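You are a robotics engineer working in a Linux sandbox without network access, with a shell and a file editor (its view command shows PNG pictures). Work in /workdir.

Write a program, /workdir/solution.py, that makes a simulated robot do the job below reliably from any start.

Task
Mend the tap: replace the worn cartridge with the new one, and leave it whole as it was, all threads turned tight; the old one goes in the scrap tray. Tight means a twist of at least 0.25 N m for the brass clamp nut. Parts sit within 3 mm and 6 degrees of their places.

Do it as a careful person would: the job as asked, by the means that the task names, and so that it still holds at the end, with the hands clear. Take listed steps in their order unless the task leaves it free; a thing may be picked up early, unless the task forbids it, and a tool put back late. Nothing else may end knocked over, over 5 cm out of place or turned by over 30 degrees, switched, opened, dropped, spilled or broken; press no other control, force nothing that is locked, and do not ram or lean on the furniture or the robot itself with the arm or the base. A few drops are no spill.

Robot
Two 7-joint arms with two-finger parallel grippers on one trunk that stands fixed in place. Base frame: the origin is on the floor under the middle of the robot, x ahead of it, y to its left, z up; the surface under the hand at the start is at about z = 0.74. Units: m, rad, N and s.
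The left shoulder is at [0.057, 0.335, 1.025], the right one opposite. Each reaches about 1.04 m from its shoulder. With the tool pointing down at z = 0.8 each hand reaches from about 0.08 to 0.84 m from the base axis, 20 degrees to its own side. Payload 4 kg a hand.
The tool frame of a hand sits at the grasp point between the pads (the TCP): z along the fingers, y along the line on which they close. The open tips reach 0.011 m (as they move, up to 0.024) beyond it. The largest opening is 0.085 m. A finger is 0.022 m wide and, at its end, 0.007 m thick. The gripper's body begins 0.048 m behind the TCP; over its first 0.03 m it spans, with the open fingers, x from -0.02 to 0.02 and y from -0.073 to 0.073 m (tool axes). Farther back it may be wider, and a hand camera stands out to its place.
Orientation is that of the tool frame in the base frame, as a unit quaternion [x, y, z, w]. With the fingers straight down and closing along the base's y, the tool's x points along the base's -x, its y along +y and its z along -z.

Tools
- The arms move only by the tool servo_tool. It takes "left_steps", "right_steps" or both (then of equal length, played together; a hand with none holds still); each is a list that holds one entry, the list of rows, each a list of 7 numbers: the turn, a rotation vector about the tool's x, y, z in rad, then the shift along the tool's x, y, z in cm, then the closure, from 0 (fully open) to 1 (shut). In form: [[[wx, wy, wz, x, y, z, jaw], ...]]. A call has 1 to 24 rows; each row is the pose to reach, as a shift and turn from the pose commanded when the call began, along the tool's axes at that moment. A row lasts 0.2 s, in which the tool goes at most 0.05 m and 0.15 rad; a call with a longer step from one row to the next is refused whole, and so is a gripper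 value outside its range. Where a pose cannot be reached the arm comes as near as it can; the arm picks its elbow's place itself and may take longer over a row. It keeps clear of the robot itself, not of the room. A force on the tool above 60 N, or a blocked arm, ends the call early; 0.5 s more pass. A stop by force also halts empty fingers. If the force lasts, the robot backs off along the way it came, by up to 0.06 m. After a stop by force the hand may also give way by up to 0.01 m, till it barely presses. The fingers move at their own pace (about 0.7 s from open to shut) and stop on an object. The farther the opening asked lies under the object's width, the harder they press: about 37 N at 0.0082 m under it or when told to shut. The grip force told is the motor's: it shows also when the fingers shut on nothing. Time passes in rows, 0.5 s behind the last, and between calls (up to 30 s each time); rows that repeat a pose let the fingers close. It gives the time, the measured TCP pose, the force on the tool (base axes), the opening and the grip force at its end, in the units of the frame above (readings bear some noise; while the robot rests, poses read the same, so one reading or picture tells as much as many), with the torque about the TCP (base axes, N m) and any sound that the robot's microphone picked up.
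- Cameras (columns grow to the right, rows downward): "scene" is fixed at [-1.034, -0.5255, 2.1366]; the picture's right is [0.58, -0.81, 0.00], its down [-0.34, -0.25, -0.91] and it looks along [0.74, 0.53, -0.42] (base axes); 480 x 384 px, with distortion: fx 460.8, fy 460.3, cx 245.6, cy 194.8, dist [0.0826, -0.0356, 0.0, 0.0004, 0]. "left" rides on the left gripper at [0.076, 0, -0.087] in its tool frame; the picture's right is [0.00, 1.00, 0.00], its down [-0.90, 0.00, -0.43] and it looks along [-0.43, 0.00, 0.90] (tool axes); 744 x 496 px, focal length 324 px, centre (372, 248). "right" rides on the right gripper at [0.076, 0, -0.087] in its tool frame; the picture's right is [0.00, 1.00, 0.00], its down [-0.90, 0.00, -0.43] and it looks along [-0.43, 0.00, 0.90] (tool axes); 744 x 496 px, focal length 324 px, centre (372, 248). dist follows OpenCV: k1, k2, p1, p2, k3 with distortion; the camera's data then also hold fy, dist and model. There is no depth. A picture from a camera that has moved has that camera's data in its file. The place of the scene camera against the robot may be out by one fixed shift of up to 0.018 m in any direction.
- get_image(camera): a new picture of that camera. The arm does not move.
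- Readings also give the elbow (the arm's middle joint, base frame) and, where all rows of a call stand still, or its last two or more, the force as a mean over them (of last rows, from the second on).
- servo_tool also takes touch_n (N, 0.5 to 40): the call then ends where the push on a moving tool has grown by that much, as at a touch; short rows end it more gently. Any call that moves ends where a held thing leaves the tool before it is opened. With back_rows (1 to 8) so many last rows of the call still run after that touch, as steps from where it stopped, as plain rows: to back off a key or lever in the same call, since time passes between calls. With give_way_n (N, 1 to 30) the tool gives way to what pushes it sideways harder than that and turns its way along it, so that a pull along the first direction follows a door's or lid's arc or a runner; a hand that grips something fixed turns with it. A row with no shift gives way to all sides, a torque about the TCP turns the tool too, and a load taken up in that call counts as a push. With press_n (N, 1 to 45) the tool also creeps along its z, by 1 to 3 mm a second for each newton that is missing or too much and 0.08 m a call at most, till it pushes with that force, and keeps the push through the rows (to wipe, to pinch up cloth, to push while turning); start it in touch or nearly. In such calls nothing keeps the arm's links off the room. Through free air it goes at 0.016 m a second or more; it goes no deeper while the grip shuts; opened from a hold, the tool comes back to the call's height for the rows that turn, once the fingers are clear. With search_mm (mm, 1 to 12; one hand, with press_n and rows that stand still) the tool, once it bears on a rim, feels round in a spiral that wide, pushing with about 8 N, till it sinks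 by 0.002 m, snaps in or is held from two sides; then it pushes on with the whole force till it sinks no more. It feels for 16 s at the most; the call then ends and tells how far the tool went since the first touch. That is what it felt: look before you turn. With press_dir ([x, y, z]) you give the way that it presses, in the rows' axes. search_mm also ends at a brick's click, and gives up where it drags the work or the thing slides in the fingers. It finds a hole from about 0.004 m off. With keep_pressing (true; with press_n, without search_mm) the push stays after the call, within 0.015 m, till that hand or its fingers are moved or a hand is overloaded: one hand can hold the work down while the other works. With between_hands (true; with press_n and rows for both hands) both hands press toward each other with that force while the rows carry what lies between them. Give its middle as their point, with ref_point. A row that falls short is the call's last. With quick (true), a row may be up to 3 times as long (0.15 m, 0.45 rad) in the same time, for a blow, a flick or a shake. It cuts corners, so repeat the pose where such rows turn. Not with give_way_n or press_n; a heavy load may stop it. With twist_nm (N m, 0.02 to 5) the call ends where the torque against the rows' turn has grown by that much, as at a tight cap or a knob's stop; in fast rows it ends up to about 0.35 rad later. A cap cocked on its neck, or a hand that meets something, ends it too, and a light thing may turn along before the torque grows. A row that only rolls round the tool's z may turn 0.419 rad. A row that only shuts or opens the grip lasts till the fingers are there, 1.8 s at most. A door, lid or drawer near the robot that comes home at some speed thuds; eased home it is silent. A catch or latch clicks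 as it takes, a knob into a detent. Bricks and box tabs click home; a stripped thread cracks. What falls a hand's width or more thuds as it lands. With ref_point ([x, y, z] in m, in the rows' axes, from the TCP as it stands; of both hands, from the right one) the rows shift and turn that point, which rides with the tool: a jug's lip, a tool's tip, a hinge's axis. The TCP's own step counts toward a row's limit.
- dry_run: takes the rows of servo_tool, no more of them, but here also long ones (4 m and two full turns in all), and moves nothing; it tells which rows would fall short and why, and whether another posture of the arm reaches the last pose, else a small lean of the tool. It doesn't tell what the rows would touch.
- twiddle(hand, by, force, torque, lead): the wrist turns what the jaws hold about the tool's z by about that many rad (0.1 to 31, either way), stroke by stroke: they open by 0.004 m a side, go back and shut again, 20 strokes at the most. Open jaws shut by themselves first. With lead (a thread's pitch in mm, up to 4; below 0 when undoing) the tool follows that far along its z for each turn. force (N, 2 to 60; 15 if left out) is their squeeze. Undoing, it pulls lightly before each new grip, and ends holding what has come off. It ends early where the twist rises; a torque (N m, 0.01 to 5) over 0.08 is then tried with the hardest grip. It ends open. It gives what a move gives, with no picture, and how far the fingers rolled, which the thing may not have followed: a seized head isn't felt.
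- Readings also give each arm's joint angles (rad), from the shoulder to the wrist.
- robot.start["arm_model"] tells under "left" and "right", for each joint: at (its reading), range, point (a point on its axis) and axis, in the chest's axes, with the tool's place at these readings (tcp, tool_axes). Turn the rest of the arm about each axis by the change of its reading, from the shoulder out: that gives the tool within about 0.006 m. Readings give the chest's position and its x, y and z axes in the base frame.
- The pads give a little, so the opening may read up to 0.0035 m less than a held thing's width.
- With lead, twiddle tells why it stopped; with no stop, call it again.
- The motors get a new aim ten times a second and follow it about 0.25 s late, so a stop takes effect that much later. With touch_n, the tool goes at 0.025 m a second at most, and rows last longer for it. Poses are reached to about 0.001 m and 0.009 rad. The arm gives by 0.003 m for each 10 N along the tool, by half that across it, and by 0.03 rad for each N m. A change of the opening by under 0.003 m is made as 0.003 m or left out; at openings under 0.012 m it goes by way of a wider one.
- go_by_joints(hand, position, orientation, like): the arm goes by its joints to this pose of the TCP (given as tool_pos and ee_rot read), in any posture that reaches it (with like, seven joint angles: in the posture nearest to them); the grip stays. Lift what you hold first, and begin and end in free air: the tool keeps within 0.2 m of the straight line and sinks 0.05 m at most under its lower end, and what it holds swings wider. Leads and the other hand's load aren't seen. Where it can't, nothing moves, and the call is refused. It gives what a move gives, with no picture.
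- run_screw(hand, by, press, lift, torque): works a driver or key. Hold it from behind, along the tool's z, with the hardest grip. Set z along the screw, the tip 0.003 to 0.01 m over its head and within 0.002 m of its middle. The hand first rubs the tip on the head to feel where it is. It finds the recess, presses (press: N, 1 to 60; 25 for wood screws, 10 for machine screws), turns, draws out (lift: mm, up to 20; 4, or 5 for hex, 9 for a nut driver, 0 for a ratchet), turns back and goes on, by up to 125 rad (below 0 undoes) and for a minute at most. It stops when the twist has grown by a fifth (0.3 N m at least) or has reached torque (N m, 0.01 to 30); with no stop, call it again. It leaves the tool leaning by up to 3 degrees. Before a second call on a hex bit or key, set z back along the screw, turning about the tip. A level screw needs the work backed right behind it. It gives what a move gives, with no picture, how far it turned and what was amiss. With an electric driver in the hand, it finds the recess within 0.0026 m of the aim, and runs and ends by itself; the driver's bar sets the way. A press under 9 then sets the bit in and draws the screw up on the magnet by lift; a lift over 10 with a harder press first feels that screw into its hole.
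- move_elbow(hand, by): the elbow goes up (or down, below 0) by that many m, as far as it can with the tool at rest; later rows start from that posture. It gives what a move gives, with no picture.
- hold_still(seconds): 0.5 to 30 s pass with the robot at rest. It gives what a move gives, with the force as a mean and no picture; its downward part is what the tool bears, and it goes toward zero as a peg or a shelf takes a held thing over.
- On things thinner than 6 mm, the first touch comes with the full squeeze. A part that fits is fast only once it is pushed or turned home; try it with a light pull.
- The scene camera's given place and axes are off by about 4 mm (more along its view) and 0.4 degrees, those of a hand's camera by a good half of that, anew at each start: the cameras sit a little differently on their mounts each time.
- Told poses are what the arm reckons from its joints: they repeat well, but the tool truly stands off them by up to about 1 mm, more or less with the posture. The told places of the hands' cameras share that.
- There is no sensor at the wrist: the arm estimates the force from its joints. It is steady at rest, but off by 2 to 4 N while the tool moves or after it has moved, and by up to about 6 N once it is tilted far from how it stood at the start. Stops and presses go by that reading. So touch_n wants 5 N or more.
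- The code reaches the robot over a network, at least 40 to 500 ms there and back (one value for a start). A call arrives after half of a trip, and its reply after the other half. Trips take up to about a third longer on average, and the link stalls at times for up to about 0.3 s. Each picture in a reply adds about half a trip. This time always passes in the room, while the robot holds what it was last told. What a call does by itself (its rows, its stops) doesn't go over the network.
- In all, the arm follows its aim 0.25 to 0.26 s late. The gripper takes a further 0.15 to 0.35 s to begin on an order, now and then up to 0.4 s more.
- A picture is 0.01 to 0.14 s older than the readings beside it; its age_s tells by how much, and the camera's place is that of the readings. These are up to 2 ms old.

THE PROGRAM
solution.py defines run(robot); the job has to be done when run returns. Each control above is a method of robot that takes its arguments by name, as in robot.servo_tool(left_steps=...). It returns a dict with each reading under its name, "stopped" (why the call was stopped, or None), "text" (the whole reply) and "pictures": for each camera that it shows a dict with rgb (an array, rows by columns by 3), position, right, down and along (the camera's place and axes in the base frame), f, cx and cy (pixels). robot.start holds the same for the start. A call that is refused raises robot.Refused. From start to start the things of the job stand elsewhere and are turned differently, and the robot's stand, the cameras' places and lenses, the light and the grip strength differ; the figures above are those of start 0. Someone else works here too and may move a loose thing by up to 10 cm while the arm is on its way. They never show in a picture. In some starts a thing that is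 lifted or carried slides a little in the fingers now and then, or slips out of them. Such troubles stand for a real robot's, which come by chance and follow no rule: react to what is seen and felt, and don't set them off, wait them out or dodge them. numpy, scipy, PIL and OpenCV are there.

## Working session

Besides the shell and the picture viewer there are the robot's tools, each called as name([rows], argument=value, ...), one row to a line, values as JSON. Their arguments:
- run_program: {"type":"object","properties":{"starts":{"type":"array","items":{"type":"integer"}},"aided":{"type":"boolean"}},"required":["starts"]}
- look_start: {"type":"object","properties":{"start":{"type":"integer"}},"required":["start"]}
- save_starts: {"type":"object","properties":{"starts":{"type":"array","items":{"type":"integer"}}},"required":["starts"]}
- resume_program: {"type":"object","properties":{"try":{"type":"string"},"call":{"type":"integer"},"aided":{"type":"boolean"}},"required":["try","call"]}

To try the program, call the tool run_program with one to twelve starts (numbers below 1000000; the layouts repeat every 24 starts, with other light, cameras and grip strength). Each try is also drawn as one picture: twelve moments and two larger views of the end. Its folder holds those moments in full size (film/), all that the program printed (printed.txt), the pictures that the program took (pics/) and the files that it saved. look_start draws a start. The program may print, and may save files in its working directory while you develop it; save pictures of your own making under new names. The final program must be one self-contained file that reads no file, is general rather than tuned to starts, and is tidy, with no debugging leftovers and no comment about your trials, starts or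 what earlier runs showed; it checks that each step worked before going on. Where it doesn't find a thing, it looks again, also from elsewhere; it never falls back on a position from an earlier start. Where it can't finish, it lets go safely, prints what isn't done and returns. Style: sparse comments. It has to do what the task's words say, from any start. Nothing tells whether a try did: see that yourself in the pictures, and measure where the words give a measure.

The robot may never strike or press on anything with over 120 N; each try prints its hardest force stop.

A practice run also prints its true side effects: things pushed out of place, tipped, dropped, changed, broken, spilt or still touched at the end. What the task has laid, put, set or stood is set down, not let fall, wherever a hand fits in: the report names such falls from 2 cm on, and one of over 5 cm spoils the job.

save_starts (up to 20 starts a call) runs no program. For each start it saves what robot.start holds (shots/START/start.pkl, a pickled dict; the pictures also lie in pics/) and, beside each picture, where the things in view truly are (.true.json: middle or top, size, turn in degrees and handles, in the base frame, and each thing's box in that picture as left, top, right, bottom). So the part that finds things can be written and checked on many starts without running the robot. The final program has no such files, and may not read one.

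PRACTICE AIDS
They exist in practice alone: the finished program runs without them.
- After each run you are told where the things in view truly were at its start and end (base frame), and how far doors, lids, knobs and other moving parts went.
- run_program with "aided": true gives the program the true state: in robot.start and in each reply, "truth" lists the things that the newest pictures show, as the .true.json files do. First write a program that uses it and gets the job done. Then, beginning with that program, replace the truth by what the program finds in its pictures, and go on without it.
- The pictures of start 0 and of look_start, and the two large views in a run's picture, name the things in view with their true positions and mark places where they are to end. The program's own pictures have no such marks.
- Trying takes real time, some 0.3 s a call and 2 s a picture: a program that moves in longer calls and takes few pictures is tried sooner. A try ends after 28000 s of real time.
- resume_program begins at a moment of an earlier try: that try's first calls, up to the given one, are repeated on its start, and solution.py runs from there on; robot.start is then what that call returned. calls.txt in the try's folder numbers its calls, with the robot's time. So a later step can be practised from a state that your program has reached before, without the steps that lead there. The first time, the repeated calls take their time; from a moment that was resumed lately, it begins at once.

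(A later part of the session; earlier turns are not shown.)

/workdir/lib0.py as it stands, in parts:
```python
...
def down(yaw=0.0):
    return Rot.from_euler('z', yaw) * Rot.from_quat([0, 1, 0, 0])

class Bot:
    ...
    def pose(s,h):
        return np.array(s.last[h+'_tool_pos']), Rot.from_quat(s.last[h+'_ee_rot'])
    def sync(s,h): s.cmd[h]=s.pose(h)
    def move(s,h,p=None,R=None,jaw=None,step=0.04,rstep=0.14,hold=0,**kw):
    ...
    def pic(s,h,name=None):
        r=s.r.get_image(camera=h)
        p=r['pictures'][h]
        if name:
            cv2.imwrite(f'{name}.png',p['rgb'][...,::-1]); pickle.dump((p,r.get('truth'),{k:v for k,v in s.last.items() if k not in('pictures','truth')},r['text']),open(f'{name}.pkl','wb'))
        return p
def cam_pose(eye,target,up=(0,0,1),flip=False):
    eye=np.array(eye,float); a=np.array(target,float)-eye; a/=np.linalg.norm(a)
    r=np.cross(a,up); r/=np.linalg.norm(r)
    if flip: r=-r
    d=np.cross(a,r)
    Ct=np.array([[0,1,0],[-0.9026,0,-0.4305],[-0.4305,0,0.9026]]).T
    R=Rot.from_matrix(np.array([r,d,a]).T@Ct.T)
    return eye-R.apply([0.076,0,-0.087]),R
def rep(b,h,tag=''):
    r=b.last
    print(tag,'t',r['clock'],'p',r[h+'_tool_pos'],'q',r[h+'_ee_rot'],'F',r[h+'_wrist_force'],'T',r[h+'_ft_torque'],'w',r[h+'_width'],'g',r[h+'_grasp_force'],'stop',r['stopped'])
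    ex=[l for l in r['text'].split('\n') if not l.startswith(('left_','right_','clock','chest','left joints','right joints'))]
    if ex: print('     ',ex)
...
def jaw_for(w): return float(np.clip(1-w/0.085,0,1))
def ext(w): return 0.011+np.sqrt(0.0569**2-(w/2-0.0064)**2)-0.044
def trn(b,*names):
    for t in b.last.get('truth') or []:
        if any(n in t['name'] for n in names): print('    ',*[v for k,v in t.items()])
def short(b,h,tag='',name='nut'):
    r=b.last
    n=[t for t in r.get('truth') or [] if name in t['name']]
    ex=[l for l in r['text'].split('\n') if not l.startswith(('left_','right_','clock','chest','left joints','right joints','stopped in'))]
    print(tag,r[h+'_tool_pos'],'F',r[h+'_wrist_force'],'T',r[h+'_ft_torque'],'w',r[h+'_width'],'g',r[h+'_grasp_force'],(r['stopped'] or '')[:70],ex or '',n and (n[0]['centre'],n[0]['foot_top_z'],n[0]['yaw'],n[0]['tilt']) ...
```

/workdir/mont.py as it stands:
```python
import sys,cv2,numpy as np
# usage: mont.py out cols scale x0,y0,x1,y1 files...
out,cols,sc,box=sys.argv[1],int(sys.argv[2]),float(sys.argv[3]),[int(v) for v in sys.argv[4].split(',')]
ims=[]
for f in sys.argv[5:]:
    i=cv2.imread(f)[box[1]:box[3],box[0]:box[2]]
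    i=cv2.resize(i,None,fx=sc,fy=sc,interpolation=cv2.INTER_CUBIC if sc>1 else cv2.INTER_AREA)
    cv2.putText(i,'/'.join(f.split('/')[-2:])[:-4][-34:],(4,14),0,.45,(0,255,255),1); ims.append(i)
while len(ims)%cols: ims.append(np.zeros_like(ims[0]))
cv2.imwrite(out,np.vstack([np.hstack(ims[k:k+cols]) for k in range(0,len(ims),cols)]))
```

View /workdir/v/a.png

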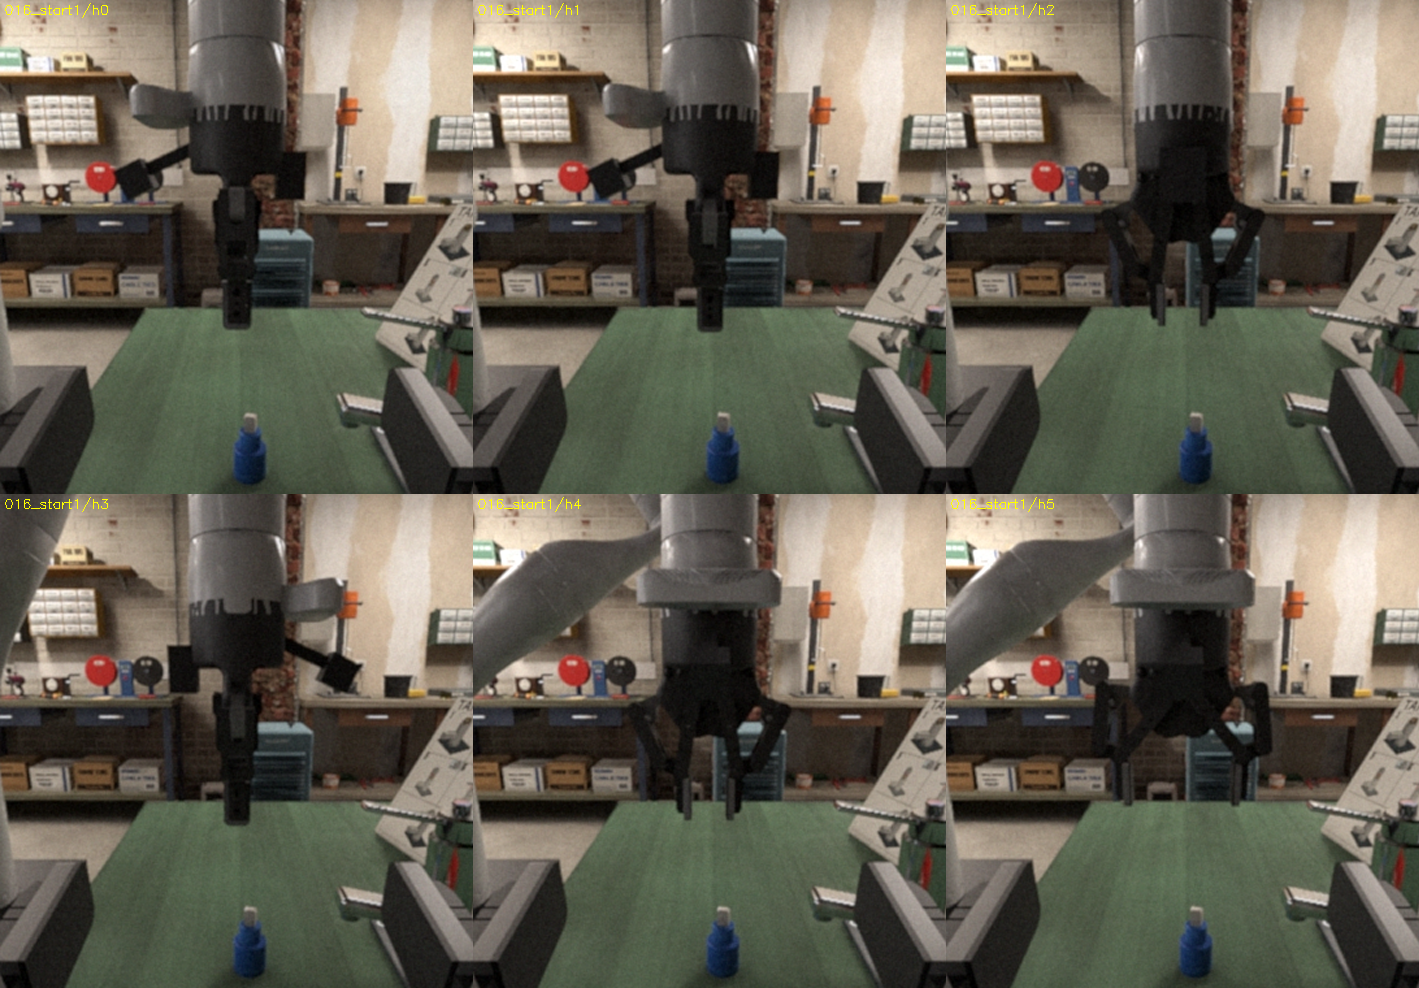

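```bash
cd /workdir
cat >> lib0.py <<'EOF'
def get(b,name):
    return [t for t in b.last['truth'] if name in t['name'] and 'centre' in t][0]
def settle(b,h,p,n=2):
    for i in range(n):
        e=np.array(p)-b.pose(h)[0]
        if np.abs(e).max()<0.0003: break
        b.move(h,b.cmd[h][0]+e)
def turn(b,h,y0,y1):
    n=int(np.ceil(abs(y1-y0)/2))
    for k in range(1,n+1): b.move(h,None,down(y0+(y1-y0)*k/n),rstep=0.3)
EOF
cat lib0.py > solution.py; cat >> solution.py <<'EOF'
def run(robot):
    b=Bot(robot); h='left'
    T=np.array([0.645,0.2,0]); R=down(0)
    b.cmd[h]=(T+[0,0,0.905],R)
    b.move(h,T+[0,0,0.905],R,jaw=jaw_for(0.042))
    b.move(h,T+[0,0,0.8925],R,step=0.003,hold=1);short(b,h,'at','ring')
    b.move(h,jaw=jaw_for(0.036));b.move(h,jaw=jaw_for(0.026)); short(b,h,'grip','ring'); b.pic(h,'a1')
    b.move(h,T+[0,0,0.95],step=0.005); short(b,h,'up','ring');b.pic(h,'a2')
    P=np.array([0.34,0.38,0])
    b.move(h,P+[0,0,0.95],R)
    b.move(h,P+[0,0,0.772],R); short(b,h,'','ring')
    b.move(h,P+[0,0,0.757],R,step=0.002,touch_n=5); short(b,h,'set','ring')
    b.move(h,jaw=jaw_for(0.05),hold=2); short(b,h,'open','ring')
    b.move(h,P+[0,0,0.81],R); b.pic(h,'a3')
    b.move(h,P+[0,0,0.97],R)
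    b.move(h,T+[0,0,0.97],R,jaw=jaw_for(0.04))
    b.move(h,T+[0,0,0.873+ext(.023)],R,step=0.01);short(b,h,'at','worn');b.pic(h,'a4')
    b.move(h,jaw=jaw_for(0.012)); short(b,h,'grip','worn')
    b.move(h,T+[0,0,0.95],step=0.005); short(b,h,'pull','worn'); b.pic(h,'a5')
    P=np.array([0.518,-0.04,0])
    b.move(h,P+[0,0,0.96],R)
    b.move(h,P+[0,0,0.816],R); short(b,h,'','worn')
    b.move(h,P+[0,0,0.80],R,step=0.002,touch_n=5); short(b,h,'set','worn')
    b.move(h,jaw=jaw_for(0.04),hold=2); short(b,h,'open','worn')
    b.move(h,P+[0,0,0.87],R); b.pic(h,'a6')
    b.move(h,P+[0,0,0.96],R)
    b.move(h,T+[0.01,0,0.96],R); b.move(h,T+[0.06,0,0.92],R); b.pic(h,'a7');b.move(h,T+[0.0,0,0.96],R)
    C=np.array([0.434,0.189,0]); y=np.radians(-193)
    b.move(h,C+[0,0,0.96],R); turn(b,h,0,y)
    print(b.last['left_elbow'],b.last['left_joint angles'])
    b.last=robot.move_elbow(hand=h,by=0.3); short(b,h,'elbow'); print(b.last['left_elbow'],b.last['left_joint angles'])
    b.move(h,C+[0,0,0.85],jaw=jaw_for(0.03)); b.pic(h,'a8')
    b.move(h,C+[0,0,0.7975+ext(.01)],step=0.005); short(b,h,'at','new')
    b.move(h,jaw=1); short(b,h,'grip','new')
    b.move(h,C+[0,0,0.96],step=0.02); b.pic(h,'a9'); short(b,h,'up','new')
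    turn(b,h,y,0)
    b.move(h,T+[0,0,0.955],R);settle(b,h,T+[0,0,0.955]);  b.pic(h,'b0'); short(b,h,'over','new')
EOF
```

```text
(no output)
```

resume_program(try="runs/012_start1", call=132, aided=true)

```text
start 1: the program ran to its end; ended at 285 s after 47 calls; force stops 0; side effects: tp cartridge is still touched; picture: runs/017_start1/film.png
truly, at the start (base frame, m): new cartridge middle [0.434, 0.189, 0.777], turned 77.0 degrees; chrome shroud middle [0.645, 0.2, 0.87], turned -90.0 degrees; tap lever middle [0.606, 0.2, 0.908], turned -90.0 degrees; hot and cold button middle [0.645, 0.2, 0.92], turned -90.0 degrees; scrap tray top [0.518, -0.04, 0.744], turned -171.0 degrees; scrap tray middle [0.518, -0.04, 0.754], turned -171.0 degrees
truly, at the end (base frame, m): new cartridge middle [0.645, 0.199, 0.911], turned -90.0 degrees; brass clamp nut middle [0.501, 0.3, 0.754], turned 121.0 degrees; chrome shroud middle [0.402, 0.3, 0.76], turned -90.0 degrees; tap lever middle [0.462, 0.4, 0.758], turned -90.0 degrees; worn cartridge middle [0.517, -0.042, 0.781], turned -89.0 degrees; scrap tray top [0.518, -0.04, 0.744], turned -171.0 degrees; tap leaflet middle [0.834, 0.407, 0.873], turned -78.0 degrees; scrap tray middle [0.518, -0.04, 0.754], turned -171.0 degrees
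8922] F [-0.3, 0.7, 0.5] T [0.32, 0.16, 0.01] w 0.0352 g 30.7   ([0.645, 0.199, 0.873], [0.87, 0.875], -90.0, 0)
up [0.644, 0.1988, 0.9496] F [0.9, -0.5, -1.9] T [0.27, 0.14, 0.03] w 0.0352 g 31.1   ([0.645, 0.198, 0.93], [0.927, 0.932], -90.0, 0)
 [0.3404, 0.3805, 0.772] F [-0.1, 0.0, 0.6] T [0.32, 0.2, 0.18] w 0.0352 g 31.1   ([0.342, 0.38, 0.752], [0.749, 0.754], -90.0, 0)
set [0.3402, 0.3806, 0.7629] F [0.3, 0.0, 1.0] T [0.28, 0.13, 0.02] w 0.0352 g 31.4 stopped in row 7 (left hand): the force on the tool changed by as much  ([0.342, 0.381, 0.743], [0.74, 0.745], -90.0, 0)
open [0.3399, 0.3799, 0.7619] F [0.4, -0.5, 2.3] T [0.32, 0.13, -0.03] w 0.0499 g 0.0   ([0.343, 0.381, 0.742], [0.74, 0.745], -90.0, 0)
at [0.6452, 0.2004, 0.8954] F [0.2, -1.1, 2.4] T [0.12, 0.03, 0.09] w 0.04 g 0.0   ([0.645, 0.199, 0.871], [0.834, 0.908], -90.0, 1)
grip [0.6452, 0.2004, 0.8958] F [0.2, -1.5, 2.7] T [0.08, -0.03, 0.08] w 0.0227 g 36.9   ([0.645, 0.199, 0.871], [0.834, 0.907], -90.0, 1)
pull [0.6455, 0.2014, 0.9492] F [0.2, -0.8, -1.7] T [0.2, 0.1, -0.03] w 0.0227 g 37.2   ([0.645, 0.2, 0.924], [0.888, 0.961], -90.0, 1)
 [0.5168, -0.04, 0.8152] F [1.0, 0.7, -0.3] T [0.09, 0.18, 0.0] w 0.0227 g 37.4   ([0.516, -0.041, 0.79], [0.754, 0.827], -91.0, 1)
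set [0.5177, -0.0406, 0.8058] F [0.5, 0.4, 0.8] T [0.11, 0.14, 0.08] w 0.0227 g 36.7 stopped in row 8 (left hand): the force on the tool changed by as much  ([0.517, -0.042, 0.781], [0.744, 0.818], -90.0, 1)
open [0.5177, -0.0406, 0.8058] F [0.5, 0.4, 0.5] T [0.09, 0.13, 0.09] w 0.0403 g 0.0   ([0.517, -0.042, 0.781], [0.744, 0.817], -89.0, 0)
[0.22, 0.3701, 1.4121] [-0.199, 0.412, -0.764, 1.766, 0.312, 1.091, -0.442]
elbow [0.434, 0.1889, 0.9594] F [0.4, 0.1, 0.0] T [0.06, 0.14, 0.08] w 0.0403 g 0.0  ['left hand out of reach, approached as far as the arm can: row 1'] ([0.501, 0.3, 0.754], [0.74, 0.769], 121.0, 0)
[0.209, 0.35, 1.4181] [-0.091, 0.374, -0.599, 1.768, 0.23, 1.073, -0.365]
at [0.4339, 0.189, 0.8208] F [0.3, -0.9, 1.5] T [0.21, 0.05, 0.16] w 0.0304 g 0.1   ([0.434, 0.189, 0.777], [0.74, 0.813], 77.0, 0)
grip [0.4338, 0.1889, 0.8208] F [0.2, -0.4, 1.5] T [0.23, 0.08, 0.13] w 0.0091 g 38.6   ([0.434, 0.189, 0.777], [0.74, 0.813], 77.0, 0)
up [0.4336, 0.1892, 0.9599] F [0.1, -0.4, -0.6] T [0.23, 0.21, 0.04] w 0.0091 g 38.8   ([0.434, 0.189, 0.916], [0.879, 0.953], 77.0, 0)
over [0.6453, 0.1997, 0.9548] F [0.6, 0.2, -1.2] T [0.07, 0.19, -0.01] w 0.0088 g 38.8   ([0.645, 0.199, 0.911], [0.875, 0.948], -90.0, 0)
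```

```bash
cd /workdir; head -8 runs/017_start1/printed.txt; tail -1 runs/017_start1/calls.txt; python3 mont.py v/a.png 4 1.7 250,150,494,420 runs/017_start1/a[2356789].png runs/017_start1/b0.png
```

```text
at [0.644, 0.1993, 0.8915] F [0.1, -1.0, 0.4] T [0.29, 0.19, -0.01] w 0.0416 g 0.1   ([0.645, 0.2, 0.872], [0.87, 0.875], -90.0, 0)
grip [0.6443, 0.2, 0.8922] F [-0.3, 0.7, 0.5] T [0.32, 0.16, 0.01] w 0.0352 g 30.7   ([0.645, 0.199, 0.873], [0.87, 0.875], -90.0, 0)
up [0.644, 0.1988, 0.9496] F [0.9, -0.5, -1.9] T [0.27, 0.14, 0.03] w 0.0352 g 31.1   ([0.645, 0.198, 0.93], [0.927, 0.932], -90.0, 0)
 [0.3404, 0.3805, 0.772] F [-0.1, 0.0, 0.6] T [0.32, 0.2, 0.18] w 0.0352 g 31.1   ([0.342, 0.38, 0.752], [0.749, 0.754], -90.0, 0)
set [0.3402, 0.3806, 0.7629] F [0.3, 0.0, 1.0] T [0.28, 0.13, 0.02] w 0.0352 g 31.4 stopped in row 7 (left hand): the force on the tool changed by as much  ([0.342, 0.381, 0.743], [0.74, 0.745], -90.0, 0)
open [0.3399, 0.3799, 0.7619] F [0.4, -0.5, 2.3] T [0.32, 0.13, -0.03] w 0.0499 g 0.0   ([0.343, 0.381, 0.742], [0.74, 0.745], -90.0, 0)
at [0.6452, 0.2004, 0.8954] F [0.2, -1.1, 2.4] T [0.12, 0.03, 0.09] w 0.04 g 0.0   ([0.645, 0.199, 0.871], [0.834, 0.908], -90.0, 1)
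grip [0.6452, 0.2004, 0.8958] F [0.2, -1.5, 2.7] T [0.08, -0.03, 0.08] w 0.0227 g 36.9   ([0.645, 0.199, 0.871], [0.834, 0.907], -90.0, 1)
179 284.9 s get_image
```

View /workdir/v/a.png

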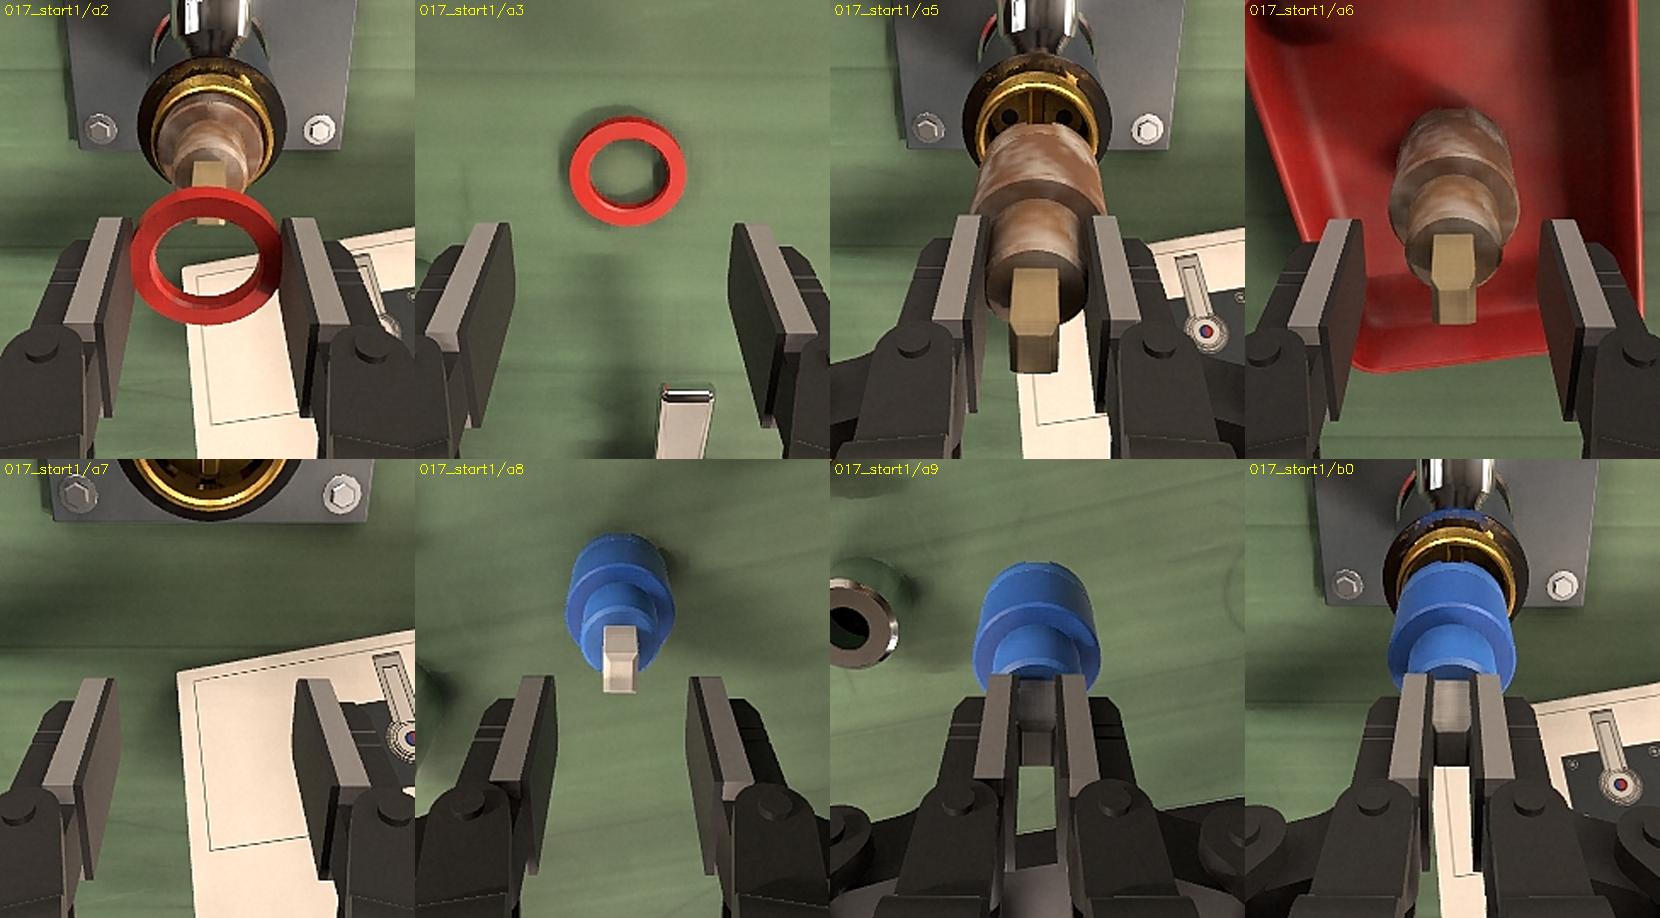

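```bash
cd /workdir; cat lib0.py > solution.py; cat >> solution.py <<'EOF'
def run(robot):
    b=Bot(robot); h='left'; b.jaw[h]=1
    b.last=robot.hold_still(seconds=0.5); b.sync('left'); b.sync('right')
    b.move('left',[0.42,0.12,1.10])
    p,R=cam_pose((0.42,-0.03,0.97),(0.42,0.12,1.0),flip=False)
    print(p)
    b.move('right',[0.42,-0.25,1.1],down(-1.57))
    b.move('right',p+[0,-0.1,0],R);b.move('right',p,R); rep(b,'right')
    for k in range(4):
        b.pic('right',f'h{k}'); trn(b,'new')
        if k<3: turn(b,h,-k*np.pi/2,-(k+1)*np.pi/2)
EOF
```

```text
(no output)
```

resume_program(try="runs/017_start1", call=178, aided=true)

```text
start 1: the program ran to its end; ended at 303 s after 12 calls; force stops 0; side effects: tp cartridge is still touched; picture: runs/018_start1/film.png
truly, at the start (base frame, m): new cartridge middle [0.434, 0.189, 0.777], turned 77.0 degrees; chrome shroud middle [0.645, 0.2, 0.87], turned -90.0 degrees; tap lever middle [0.606, 0.2, 0.908], turned -90.0 degrees; hot and cold button middle [0.645, 0.2, 0.92], turned -90.0 degrees; scrap tray top [0.518, -0.04, 0.744], turned -171.0 degrees; scrap tray middle [0.518, -0.04, 0.754], turned -171.0 degrees
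truly, at the end (base frame, m): new cartridge middle [0.419, 0.12, 1.055], turned 0.0 degrees; red thrust ring middle [0.343, 0.381, 0.742], turned -90.0 degrees; brass clamp nut middle [0.501, 0.3, 0.754], turned 121.0 degrees; chrome shroud middle [0.402, 0.3, 0.76], turned -90.0 degrees; tap lever middle [0.462, 0.4, 0.758], turned -90.0 degrees; hot and cold button middle [0.501, 0.4, 0.77], turned -90.0 degrees; worn cartridge middle [0.517, -0.042, 0.781], turned -89.0 degrees; scrap tray middle [0.518, -0.04, 0.754], turned -171.0 degrees
[0.42       0.08519079 0.96127755]
 t 296.5 p [0.4204, -0.0118, 0.961] q [0.317, 0.316, 0.633, -0.632] F [1.2, -0.2, -1.9] T [0.54, -0.02, 0.16] w 0.0851 g 0.1 stop stopped in row 2 (right hand): the arm was blocked; the commanded pose is now the measured one
      ['the right forearm leant on something, up to 27 N', 'stops so far: 1', 'stopped in row 2 (right hand): the arm was blocked; the commanded pose is now the measured one']
     new cartridge [0.419, 0.119, 1.056] [0.035, 0.035, 0.073] -90.0 0 [1.019, 1.092]
     new cartridge [0.419, 0.12, 1.056] [0.035, 0.035, 0.073] 180.0 0 [1.02, 1.093]
     new cartridge [0.42, 0.12, 1.056] [0.035, 0.035, 0.073] 90.0 0 [1.019, 1.092]
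     new cartridge [0.419, 0.12, 1.055] [0.035, 0.035, 0.073] 0.0 0 [1.019, 1.092]
```

```bash
cd /workdir; python3 mont.py v/a.png 4 3.6 315,40,430,225 runs/018_start1/h?.png
```

```text
(no output)
```

View /workdir/v/a.png

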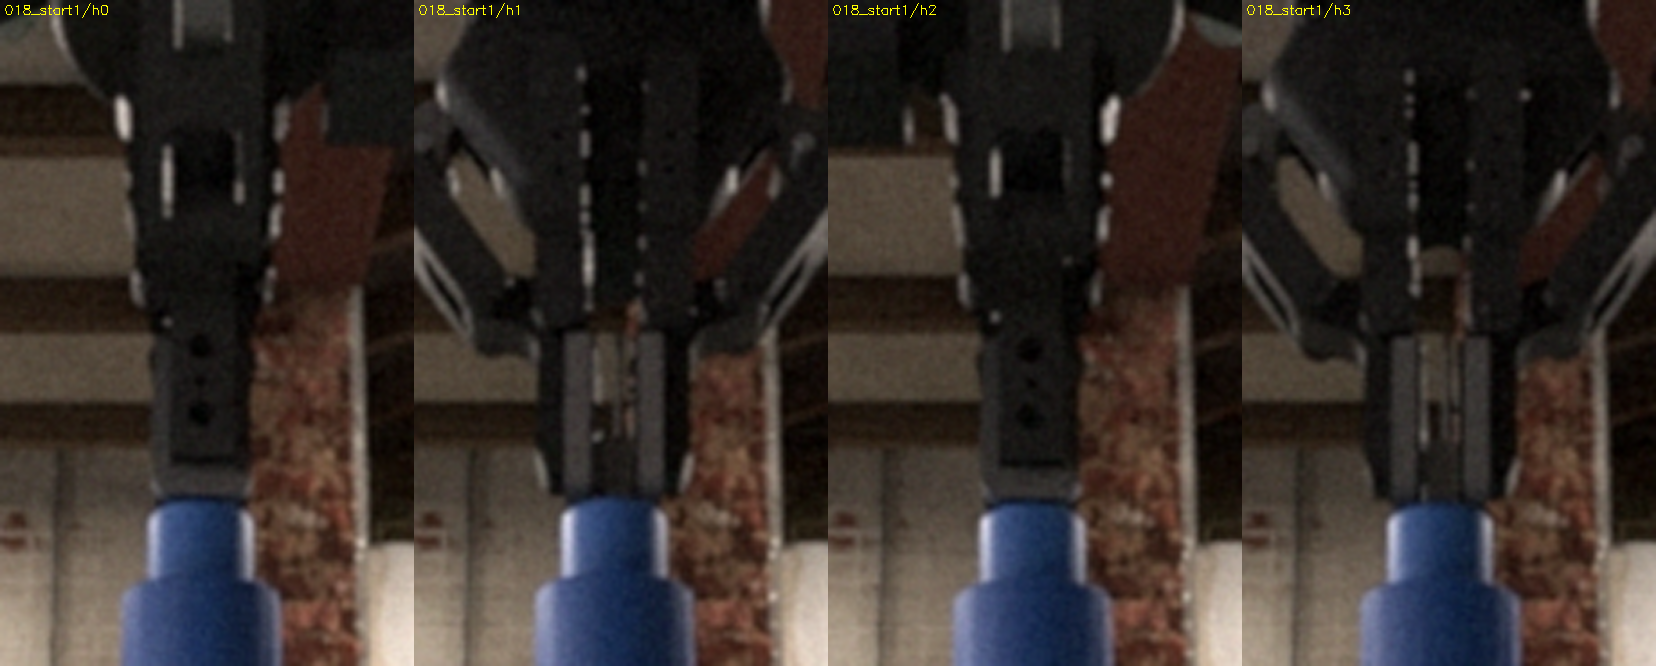

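```bash
cd /workdir; python3 mont.py v/a.png 4 5 335,170,410,275 runs/018_start1/h?.png
```

```text
(no output)
```

View /workdir/v/a.png

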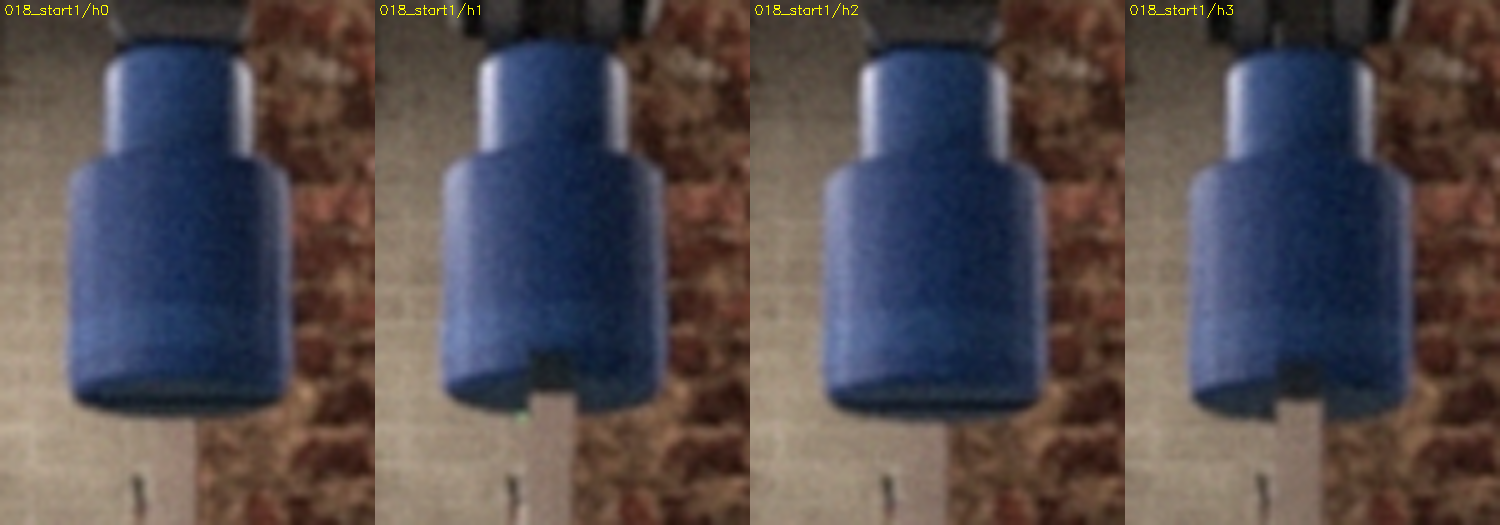

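```bash
cd /workdir
cat lib0.py > solution.py; cat >> solution.py <<'EOF'
def run(robot):
    b=Bot(robot); h='left'; b.jaw[h]=1
    T=np.array([0.645,0.2,0]); R=down(0)
    b.cmd[h]=(T+[0,0,0.955],R)
    for off in [(0.002,0),(0,0.002),(-0.001,0),(0,-0.001),(0,0)]:
        P=T+[*off,0]
        b.move(h,P+[0,0,0.952],R); settle(b,h,P+[0,0,0.952]); short(b,h,f'over {off}','new')
        p=b.cmd[h][0].copy()
        for k in range(1,5 if off!=(0,0) else 14):
            b.move(h,p-[0,0,0.004*k],step=0.002); short(b,h,f'  {k}','new')
        if off!=(0,0): b.move(h,p,step=0.004)
    b.move(h,jaw=jaw_for(0.03)); short(b,h,'open','new')
    b.move(h,T+[0,0,0.96],step=0.01); short(b,h,'up','new'); b.pic(h,'a0')
EOF
```

```text
(no output)
```

resume_program(try="runs/017_start1", call=179, aided=true)

```text
start 1: the program ran to its end; ended at 340 s after 49 calls; force stops 0; side effects: none; picture: runs/019_start1/film.png
truly, at the start (base frame, m): new cartridge middle [0.434, 0.189, 0.777], turned 77.0 degrees; chrome shroud middle [0.645, 0.2, 0.87], turned -90.0 degrees; tap lever middle [0.606, 0.2, 0.908], turned -90.0 degrees; hot and cold button middle [0.645, 0.2, 0.92], turned -90.0 degrees; scrap tray top [0.518, -0.04, 0.744], turned -171.0 degrees; scrap tray middle [0.518, -0.04, 0.754], turned -171.0 degrees
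truly, at the end (base frame, m): new cartridge middle [0.646, 0.2, 0.871], turned -90.0 degrees; brass clamp nut middle [0.501, 0.3, 0.754], turned 121.0 degrees; chrome shroud middle [0.402, 0.3, 0.76], turned -90.0 degrees; tap lever middle [0.462, 0.4, 0.758], turned -90.0 degrees; worn cartridge middle [0.517, -0.042, 0.781], turned -89.0 degrees; scrap tray top [0.518, -0.04, 0.744], turned -171.0 degrees; tap leaflet middle [0.834, 0.407, 0.873], turned -78.0 degrees; scrap tray middle [0.518, -0.04, 0.754], turned -171.0 degrees
 ([0.645, 0.199, 0.9], [0.863, 0.937], -90.0, 0)
  3 [0.6448, 0.2001, 0.9396] F [1.3, -0.1, 0.7] T [0.23, 0.1, 0.0] w 0.0088 g 39.0   ([0.645, 0.199, 0.896], [0.859, 0.932], -90.0, 0)
  4 [0.6452, 0.1999, 0.9357] F [1.6, 0.0, 1.3] T [0.2, 0.17, 0.03] w 0.0088 g 38.9   ([0.645, 0.199, 0.892], [0.855, 0.929], -90.0, 0)
over (0, 0) [0.6446, 0.2004, 0.952] F [-0.3, 0.4, -0.5] T [0.18, -0.12, 0.06] w 0.0088 g 38.6   ([0.644, 0.199, 0.908], [0.872, 0.945], -90.0, 0)
  1 [0.6448, 0.2009, 0.948] F [-0.6, -0.5, -0.7] T [0.27, -0.16, 0.12] w 0.0088 g 39.2   ([0.645, 0.2, 0.905], [0.868, 0.941], -90.0, 0)
  2 [0.6449, 0.201, 0.9441] F [-1.2, -0.4, -0.8] T [0.24, -0.18, 0.09] w 0.0088 g 38.4   ([0.645, 0.2, 0.901], [0.864, 0.937], -90.0, 0)
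  3 [0.6448, 0.201, 0.9402] F [-0.8, -0.2, 0.2] T [0.23, -0.08, 0.08] w 0.0088 g 38.5   ([0.645, 0.2, 0.897], [0.86, 0.933], -90.0, 0)
  4 [0.645, 0.2007, 0.9362] F [1.0, 0.5, 0.6] T [0.14, 0.2, 0.1] w 0.0088 g 39.0   ([0.645, 0.2, 0.893], [0.856, 0.929], -90.0, 0)
  5 [0.6453, 0.2009, 0.9357] F [0.0, 0.7, 5.8] T [0.19, 0.24, 0.1] w 0.0088 g 38.4   ([0.645, 0.2, 0.892], [0.855, 0.928], -90.0, 0)
  6 [0.6456, 0.201, 0.9349] F [-0.7, 0.6, 10.6] T [0.21, 0.23, 0.12] w 0.0088 g 39.0   ([0.645, 0.2, 0.891], [0.855, 0.928], -90.0, 0)
  7 [0.6453, 0.201, 0.9311] F [0.3, -1.4, 10.5] T [0.49, 0.35, 0.09] w 0.0088 g 39.1   ([0.645, 0.2, 0.888], [0.851, 0.924], -90.0, 0)
  8 [0.6452, 0.2009, 0.9304] F [-1.2, -1.5, 16.0] T [0.42, 0.39, 0.13] w 0.0088 g 38.8   ([0.645, 0.2, 0.887], [0.85, 0.923], -90.0, 0)
  9 [0.6452, 0.201, 0.9267] F [-0.6, -0.1, 15.6] T [0.38, 0.31, 0.15] w 0.0088 g 38.3   ([0.645, 0.2, 0.883], [0.846, 0.92], -90.0, 0)
  10 [0.6451, 0.201, 0.9227] F [-1.6, -1.4, 16.9] T [0.54, 0.26, 0.14] w 0.0088 g 39.0   ([0.645, 0.2, 0.879], [0.842, 0.916], -90.0, 0)
  11 [0.6451, 0.201, 0.9189] F [-0.3, -0.2, 16.1] T [0.39, 0.37, 0.15] w 0.0088 g 38.9   ([0.645, 0.2, 0.875], [0.839, 0.912], -90.0, 0)
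  12 [0.6452, 0.2008, 0.9144] F [-0.4, -0.4, 16.4] T [0.29, 0.64, 0.19] w 0.0088 g 38.7   ([0.645, 0.2, 0.871], [0.834, 0.907], -90.0, 0)
  13 [0.6453, 0.2008, 0.9142] F [-1.3, -0.4, 22.1] T [0.31, 0.79, 0.19] w 0.0088 g 39.2   ([0.646, 0.2, 0.871], [0.834, 0.907], -90.0, 0)
open [0.6454, 0.2007, 0.9141] F [1.7, -0.6, 1.0] T [0.31, 0.48, 0.19] w 0.0301 g 0.1   ([0.646, 0.2, 0.871], [0.834, 0.907], -90.0, 0)
up [0.6453, 0.1997, 0.9601] F [-0.8, 1.1, -0.8] T [-0.03, -0.06, 0.03] w 0.0301 g 0.1   ([0.646, 0.2, 0.871], [0.834, 0.907], -90.0, 0)
```

```bash
cd /workdir; head -22 runs/019_start1/printed.txt; tail -1 runs/019_start1/calls.txt
```

```text
over (0.002, 0) [0.6469, 0.2001, 0.9518] F [0.7, 0.7, -1.0] T [0.0, 0.22, 0.02] w 0.0088 g 38.7   ([0.647, 0.199, 0.908], [0.872, 0.945], -90.0, 0)
  1 [0.6473, 0.1996, 0.9477] F [0.0, -0.1, 0.7] T [0.05, 0.12, 0.09] w 0.0088 g 38.9   ([0.647, 0.198, 0.904], [0.868, 0.941], -90.0, 0)
  2 [0.6472, 0.1997, 0.9439] F [0.4, -0.5, 0.7] T [0.17, 0.14, 0.15] w 0.0088 g 38.2   ([0.647, 0.199, 0.9], [0.864, 0.937], -90.0, 0)
  3 [0.6469, 0.2002, 0.9431] F [-2.0, 0.5, 5.6] T [0.18, 0.2, 0.17] w 0.0088 g 38.3   ([0.647, 0.199, 0.899], [0.863, 0.936], -90.0, 0)
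  4 [0.6461, 0.2004, 0.9353] F [-1.8, 2.5, 0.6] T [-0.06, 0.22, 0.27] w 0.0088 g 39.4   ([0.646, 0.2, 0.892], [0.855, 0.928], -90.0, 0)
over (0, 0.002) [0.6447, 0.201, 0.952] F [0.3, 0.1, 0.6] T [0.14, 0.16, 0.12] w 0.0088 g 38.8   ([0.645, 0.2, 0.908], [0.872, 0.945], -90.0, 0)
  1 [0.6446, 0.2011, 0.9479] F [0.9, 0.3, 0.5] T [0.1, 0.15, 0.18] w 0.0088 g 38.8   ([0.644, 0.2, 0.904], [0.868, 0.941], -90.0, 0)
  2 [0.6447, 0.2013, 0.944] F [0.7, -0.6, 0.9] T [0.15, 0.22, 0.19] w 0.0088 g 38.9   ([0.645, 0.2, 0.9], [0.864, 0.937], -90.0, 0)
  3 [0.6448, 0.2015, 0.9401] F [-0.3, -0.3, 1.3] T [0.16, 0.1, 0.21] w 0.0088 g 38.7   ([0.645, 0.2, 0.896], [0.86, 0.933], -90.0, 0)
  4 [0.6449, 0.2015, 0.9361] F [1.3, 0.3, 0.3] T [0.09, 0.28, 0.14] w 0.0088 g 38.9   ([0.645, 0.2, 0.893], [0.856, 0.929], -90.0, 0)
over (-0.001, 0) [0.6436, 0.2005, 0.9519] F [1.0, -0.4, -0.8] T [0.12, 0.36, 0.11] w 0.0088 g 38.7   ([0.644, 0.199, 0.908], [0.872, 0.945], -90.0, 0)
  1 [0.6439, 0.2008, 0.9481] F [1.3, -0.6, 0.2] T [0.18, 0.33, 0.18] w 0.0088 g 38.8   ([0.644, 0.2, 0.904], [0.868, 0.941], -90.0, 0)
  2 [0.6436, 0.2007, 0.9437] F [1.4, -0.3, -0.1] T [0.21, 0.25, 0.17] w 0.0088 g 38.8   ([0.643, 0.199, 0.9], [0.864, 0.937], -90.0, 0)
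  3 [0.644, 0.2005, 0.94] F [3.4, 0.4, 0.4] T [0.26, 0.01, 0.14] w 0.0088 g 38.3   ([0.644, 0.2, 0.896], [0.86, 0.933], -90.0, 0)
  4 [0.6442, 0.2004, 0.9362] F [2.8, 0.6, 2.0] T [0.18, -0.07, 0.13] w 0.0088 g 38.8   ([0.644, 0.2, 0.893], [0.856, 0.929], -90.0, 0)
over (0, -0.001) [0.6447, 0.1997, 0.9519] F [0.8, -0.1, -0.4] T [0.08, 0.07, 0.01] w 0.0088 g 38.5   ([0.645, 0.199, 0.908], [0.872, 0.945], -90.0, 0)
  1 [0.6444, 0.1999, 0.9474] F [0.1, -0.5, -0.1] T [0.2, -0.02, -0.01] w 0.0088 g 38.4   ([0.645, 0.199, 0.904], [0.867, 0.94], -90.0, 0)
  2 [0.6448, 0.1999, 0.9436] F [0.4, 0.3, 0.6] T [0.11, -0.01, -0.09] w 0.0088 g 39.0   ([0.645, 0.199, 0.9], [0.863, 0.937], -90.0, 0)
  3 [0.6448, 0.2001, 0.9396] F [1.3, -0.1, 0.7] T [0.23, 0.1, 0.0] w 0.0088 g 39.0   ([0.645, 0.199, 0.896], [0.859, 0.932], -90.0, 0)
  4 [0.6452, 0.1999, 0.9357] F [1.6, 0.0, 1.3] T [0.2, 0.17, 0.03] w 0.0088 g 38.9   ([0.645, 0.199, 0.892], [0.855, 0.929], -90.0, 0)
over (0, 0) [0.6446, 0.2004, 0.952] F [-0.3, 0.4, -0.5] T [0.18, -0.12, 0.06] w 0.0088 g 38.6   ([0.644, 0.199, 0.908], [0.872, 0.945], -90.0, 0)
  1 [0.6448, 0.2009, 0.948] F [-0.6, -0.5, -0.7] T [0.27, -0.16, 0.12] w 0.0088 g 39.2   ([0.645, 0.2, 0.905], [0.868, 0.941], -90.0, 0)
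228 340.1 s get_image
```

```bash
cd /workdir
cat lib0.py > solution.py; cat >> solution.py <<'EOF'
def run(robot):
    b=Bot(robot); h='left'; b.jaw[h]=jaw_for(0.03)
    T=np.array([0.645,0.2,0]); R=down(0)
    b.cmd[h]=(T+[0,0,0.96],R)
    P=np.array([0.3415,0.381,0])
    b.move(h,P+[0,0,0.96],R,jaw=jaw_for(0.044)); b.move(h,P+[0,0,0.80]); b.pic(h,'a0')
    b.move(h,P+[0,0,0.77]); b.move(h,P+[0,0,0.757],R,step=0.002,touch_n=5); short(b,h,'touch','ring')
    b.move(h,jaw=jaw_for(0.037)); short(b,h,'grip','ring');b.move(h,jaw=jaw_for(0.026)); short(b,h,'grip','ring')
    b.move(h,P+[0,0,0.95],step=0.02); short(b,h,'up','ring'); b.pic(h,'a1')
    b.move(h,T+[0,0,0.95]); b.pic(h,'a2'); short(b,h,'over','ring')
    for off in [(0.0025,0),(0,0.0025),(-0.0015,0),(0,0)]:
        P=T+[*off,0]
        b.move(h,P+[0,0,0.915],R,step=0.01); settle(b,h,P+[0,0,0.915]); short(b,h,f'over {off}','ring')
        p=b.cmd[h][0].copy()
        for k in range(1,4 if off!=(0,0) else 8):
            b.move(h,p-[0,0,0.004*k],step=0.002); short(b,h,f'  {k}','ring')
        if off!=(0,0): b.move(h,p,step=0.004)
    b.move(h,jaw=jaw_for(0.045)); short(b,h,'open','ring')
    b.move(h,T+[0,0,0.96],step=0.01); short(b,h,'up','ring'); b.pic(h,'a3')
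    P=np.array([0.500,0.3005,0])
    b.move(h,P+[0,0,0.96],R,jaw=jaw_for(0.065)); b.move(h,P+[0,0,0.80]); b.pic(h,'a4')
    b.move(h,P+[0,0,0.7655],step=0.01); b.move(h,jaw=jaw_for(0.03)); short(b,h,'grip','nut')
    b.move(h,P+[0,0,0.95],step=0.02); b.move(h,T+[0,0,0.95]);b.pic(h,'a5'); short(b,h,'over','nut')
    for off in [(0.002,0),(0,0.002),(0,0)]:
        P=T+[*off,0]
        b.move(h,P+[0,0,0.92],R,step=0.01); settle(b,h,P+[0,0,0.92]); short(b,h,f'over {off}','nut')
        p=b.cmd[h][0].copy()
        for k in range(1,6 if off!=(0,0) else 7):
            b.move(h,p-[0,0,0.006*k],step=0.002); short(b,h,f'  {k}','nut')
        if off!=(0,0): b.move(h,p,step=0.004)
    b.pic(h,'a6')
EOF
```

```text
(no output)
```

resume_program(try="runs/019_start1", call=228, aided=true)

```text
start 1: the program ran to its end; ended at 442 s after 81 calls; force stops 0; side effects: tp nut is still touched; picture: runs/020_start1/film.png
truly, at the start (base frame, m): new cartridge middle [0.434, 0.189, 0.777], turned 77.0 degrees; chrome shroud middle [0.645, 0.2, 0.87], turned -90.0 degrees; tap lever middle [0.606, 0.2, 0.908], turned -90.0 degrees; hot and cold button middle [0.645, 0.2, 0.92], turned -90.0 degrees; scrap tray top [0.518, -0.04, 0.744], turned -171.0 degrees; scrap tray middle [0.518, -0.04, 0.754], turned -171.0 degrees
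truly, at the end (base frame, m): new cartridge middle [0.645, 0.2, 0.871], turned -90.0 degrees; brass clamp nut middle [0.645, 0.2, 0.875], turned 122.0 degrees; chrome shroud middle [0.402, 0.3, 0.76], turned -90.0 degrees; tap lever middle [0.462, 0.4, 0.758], turned -90.0 degrees; worn cartridge middle [0.517, -0.042, 0.781], turned -89.0 degrees; scrap tray top [0.518, -0.04, 0.744], turned -171.0 degrees; tap leaflet middle [0.834, 0.407, 0.873], turned -78.0 degrees; scrap tray middle [0.518, -0.04, 0.754], turned -171.0 degrees
, [0.894, 0.923], 122.0, 0)
  1 [0.6472, 0.1998, 0.9133] F [-0.1, -1.1, 1.0] T [0.23, -0.05, 0.06] w 0.0477 g 39.0   ([0.646, 0.199, 0.902], [0.887, 0.916], 122.0, 0)
  2 [0.6472, 0.2, 0.9073] F [0.0, -2.0, 0.6] T [0.45, -0.1, 0.13] w 0.0477 g 38.7   ([0.647, 0.199, 0.896], [0.881, 0.91], 122.0, 0)
  3 [0.6471, 0.1999, 0.9018] F [0.3, -0.6, 0.7] T [0.2, 0.03, 0.13] w 0.0477 g 38.8   ([0.647, 0.199, 0.89], [0.876, 0.905], 122.0, 0)
  4 [0.6474, 0.2, 0.8959] F [-1.5, 0.7, 0.2] T [0.03, -0.08, 0.15] w 0.0477 g 39.3   ([0.647, 0.199, 0.884], [0.87, 0.899], 122.0, 0)
  5 [0.6465, 0.1998, 0.8903] F [-1.4, 0.9, 0.9] T [0.13, 0.23, 0.13] w 0.0477 g 38.5   ([0.646, 0.199, 0.879], [0.864, 0.893], 122.0, 0)
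over (0, 0.002) [0.6453, 0.2018, 0.9199] F [0.8, -0.3, 0.4] T [0.0, 0.04, 0.04] w 0.0477 g 38.2   ([0.645, 0.201, 0.908], [0.894, 0.923], 122.0, 0)
  1 [0.6453, 0.2023, 0.9138] F [0.6, 1.5, 1.1] T [-0.11, 0.03, 0.13] w 0.0477 g 39.0   ([0.645, 0.201, 0.902], [0.888, 0.917], 122.0, 0)
  2 [0.6456, 0.2016, 0.9079] F [-0.1, -0.1, 1.8] T [0.13, -0.08, 0.11] w 0.0477 g 38.9   ([0.645, 0.201, 0.896], [0.882, 0.911], 122.0, 0)
  3 [0.6455, 0.2018, 0.9019] F [-0.1, -1.0, 0.7] T [0.27, -0.03, 0.02] w 0.0477 g 39.0   ([0.645, 0.201, 0.891], [0.876, 0.905], 122.0, 0)
  4 [0.6454, 0.2023, 0.8957] F [0.8, -0.3, 0.9] T [0.17, 0.12, 0.05] w 0.0477 g 38.8   ([0.645, 0.201, 0.884], [0.87, 0.899], 122.0, 0)
  5 [0.6451, 0.2016, 0.89] F [-0.2, -1.4, 1.3] T [0.21, 0.05, -0.04] w 0.0477 g 38.3   ([0.645, 0.2, 0.878], [0.864, 0.893], 122.0, 0)
over (0, 0) [0.6454, 0.1999, 0.92] F [1.0, -0.2, -0.2] T [0.19, 0.2, -0.01] w 0.0477 g 38.8   ([0.645, 0.199, 0.909], [0.894, 0.923], 122.0, 0)
  1 [0.6453, 0.2001, 0.9143] F [0.8, -0.4, 1.0] T [0.21, 0.12, 0.1] w 0.0477 g 37.9   ([0.645, 0.199, 0.903], [0.888, 0.917], 122.0, 0)
  2 [0.6449, 0.1995, 0.9084] F [0.3, -1.0, 0.2] T [0.27, 0.07, 0.05] w 0.0477 g 38.4   ([0.644, 0.198, 0.897], [0.882, 0.912], 122.0, 0)
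  3 [0.6451, 0.2001, 0.9016] F [-0.5, 0.2, 0.7] T [0.0, -0.09, 0.05] w 0.0477 g 38.9   ([0.645, 0.199, 0.89], [0.876, 0.905], 122.0, 0)
  4 [0.6454, 0.2002, 0.8956] F [0.3, -1.3, 0.5] T [0.17, 0.1, 0.05] w 0.0477 g 38.9   ([0.645, 0.199, 0.884], [0.869, 0.899], 122.0, 0)
  5 [0.6451, 0.2005, 0.8907] F [0.4, -1.4, 1.0] T [0.13, 0.08, 0.06] w 0.0477 g 38.5   ([0.645, 0.199, 0.879], [0.865, 0.894], 122.0, 0)
  6 [0.6453, 0.2009, 0.8864] F [0.3, 0.4, 4.4] T [0.05, -0.16, 0.11] w 0.0477 g 38.5   ([0.645, 0.2, 0.875], [0.86, 0.889], 122.0, 0)
```

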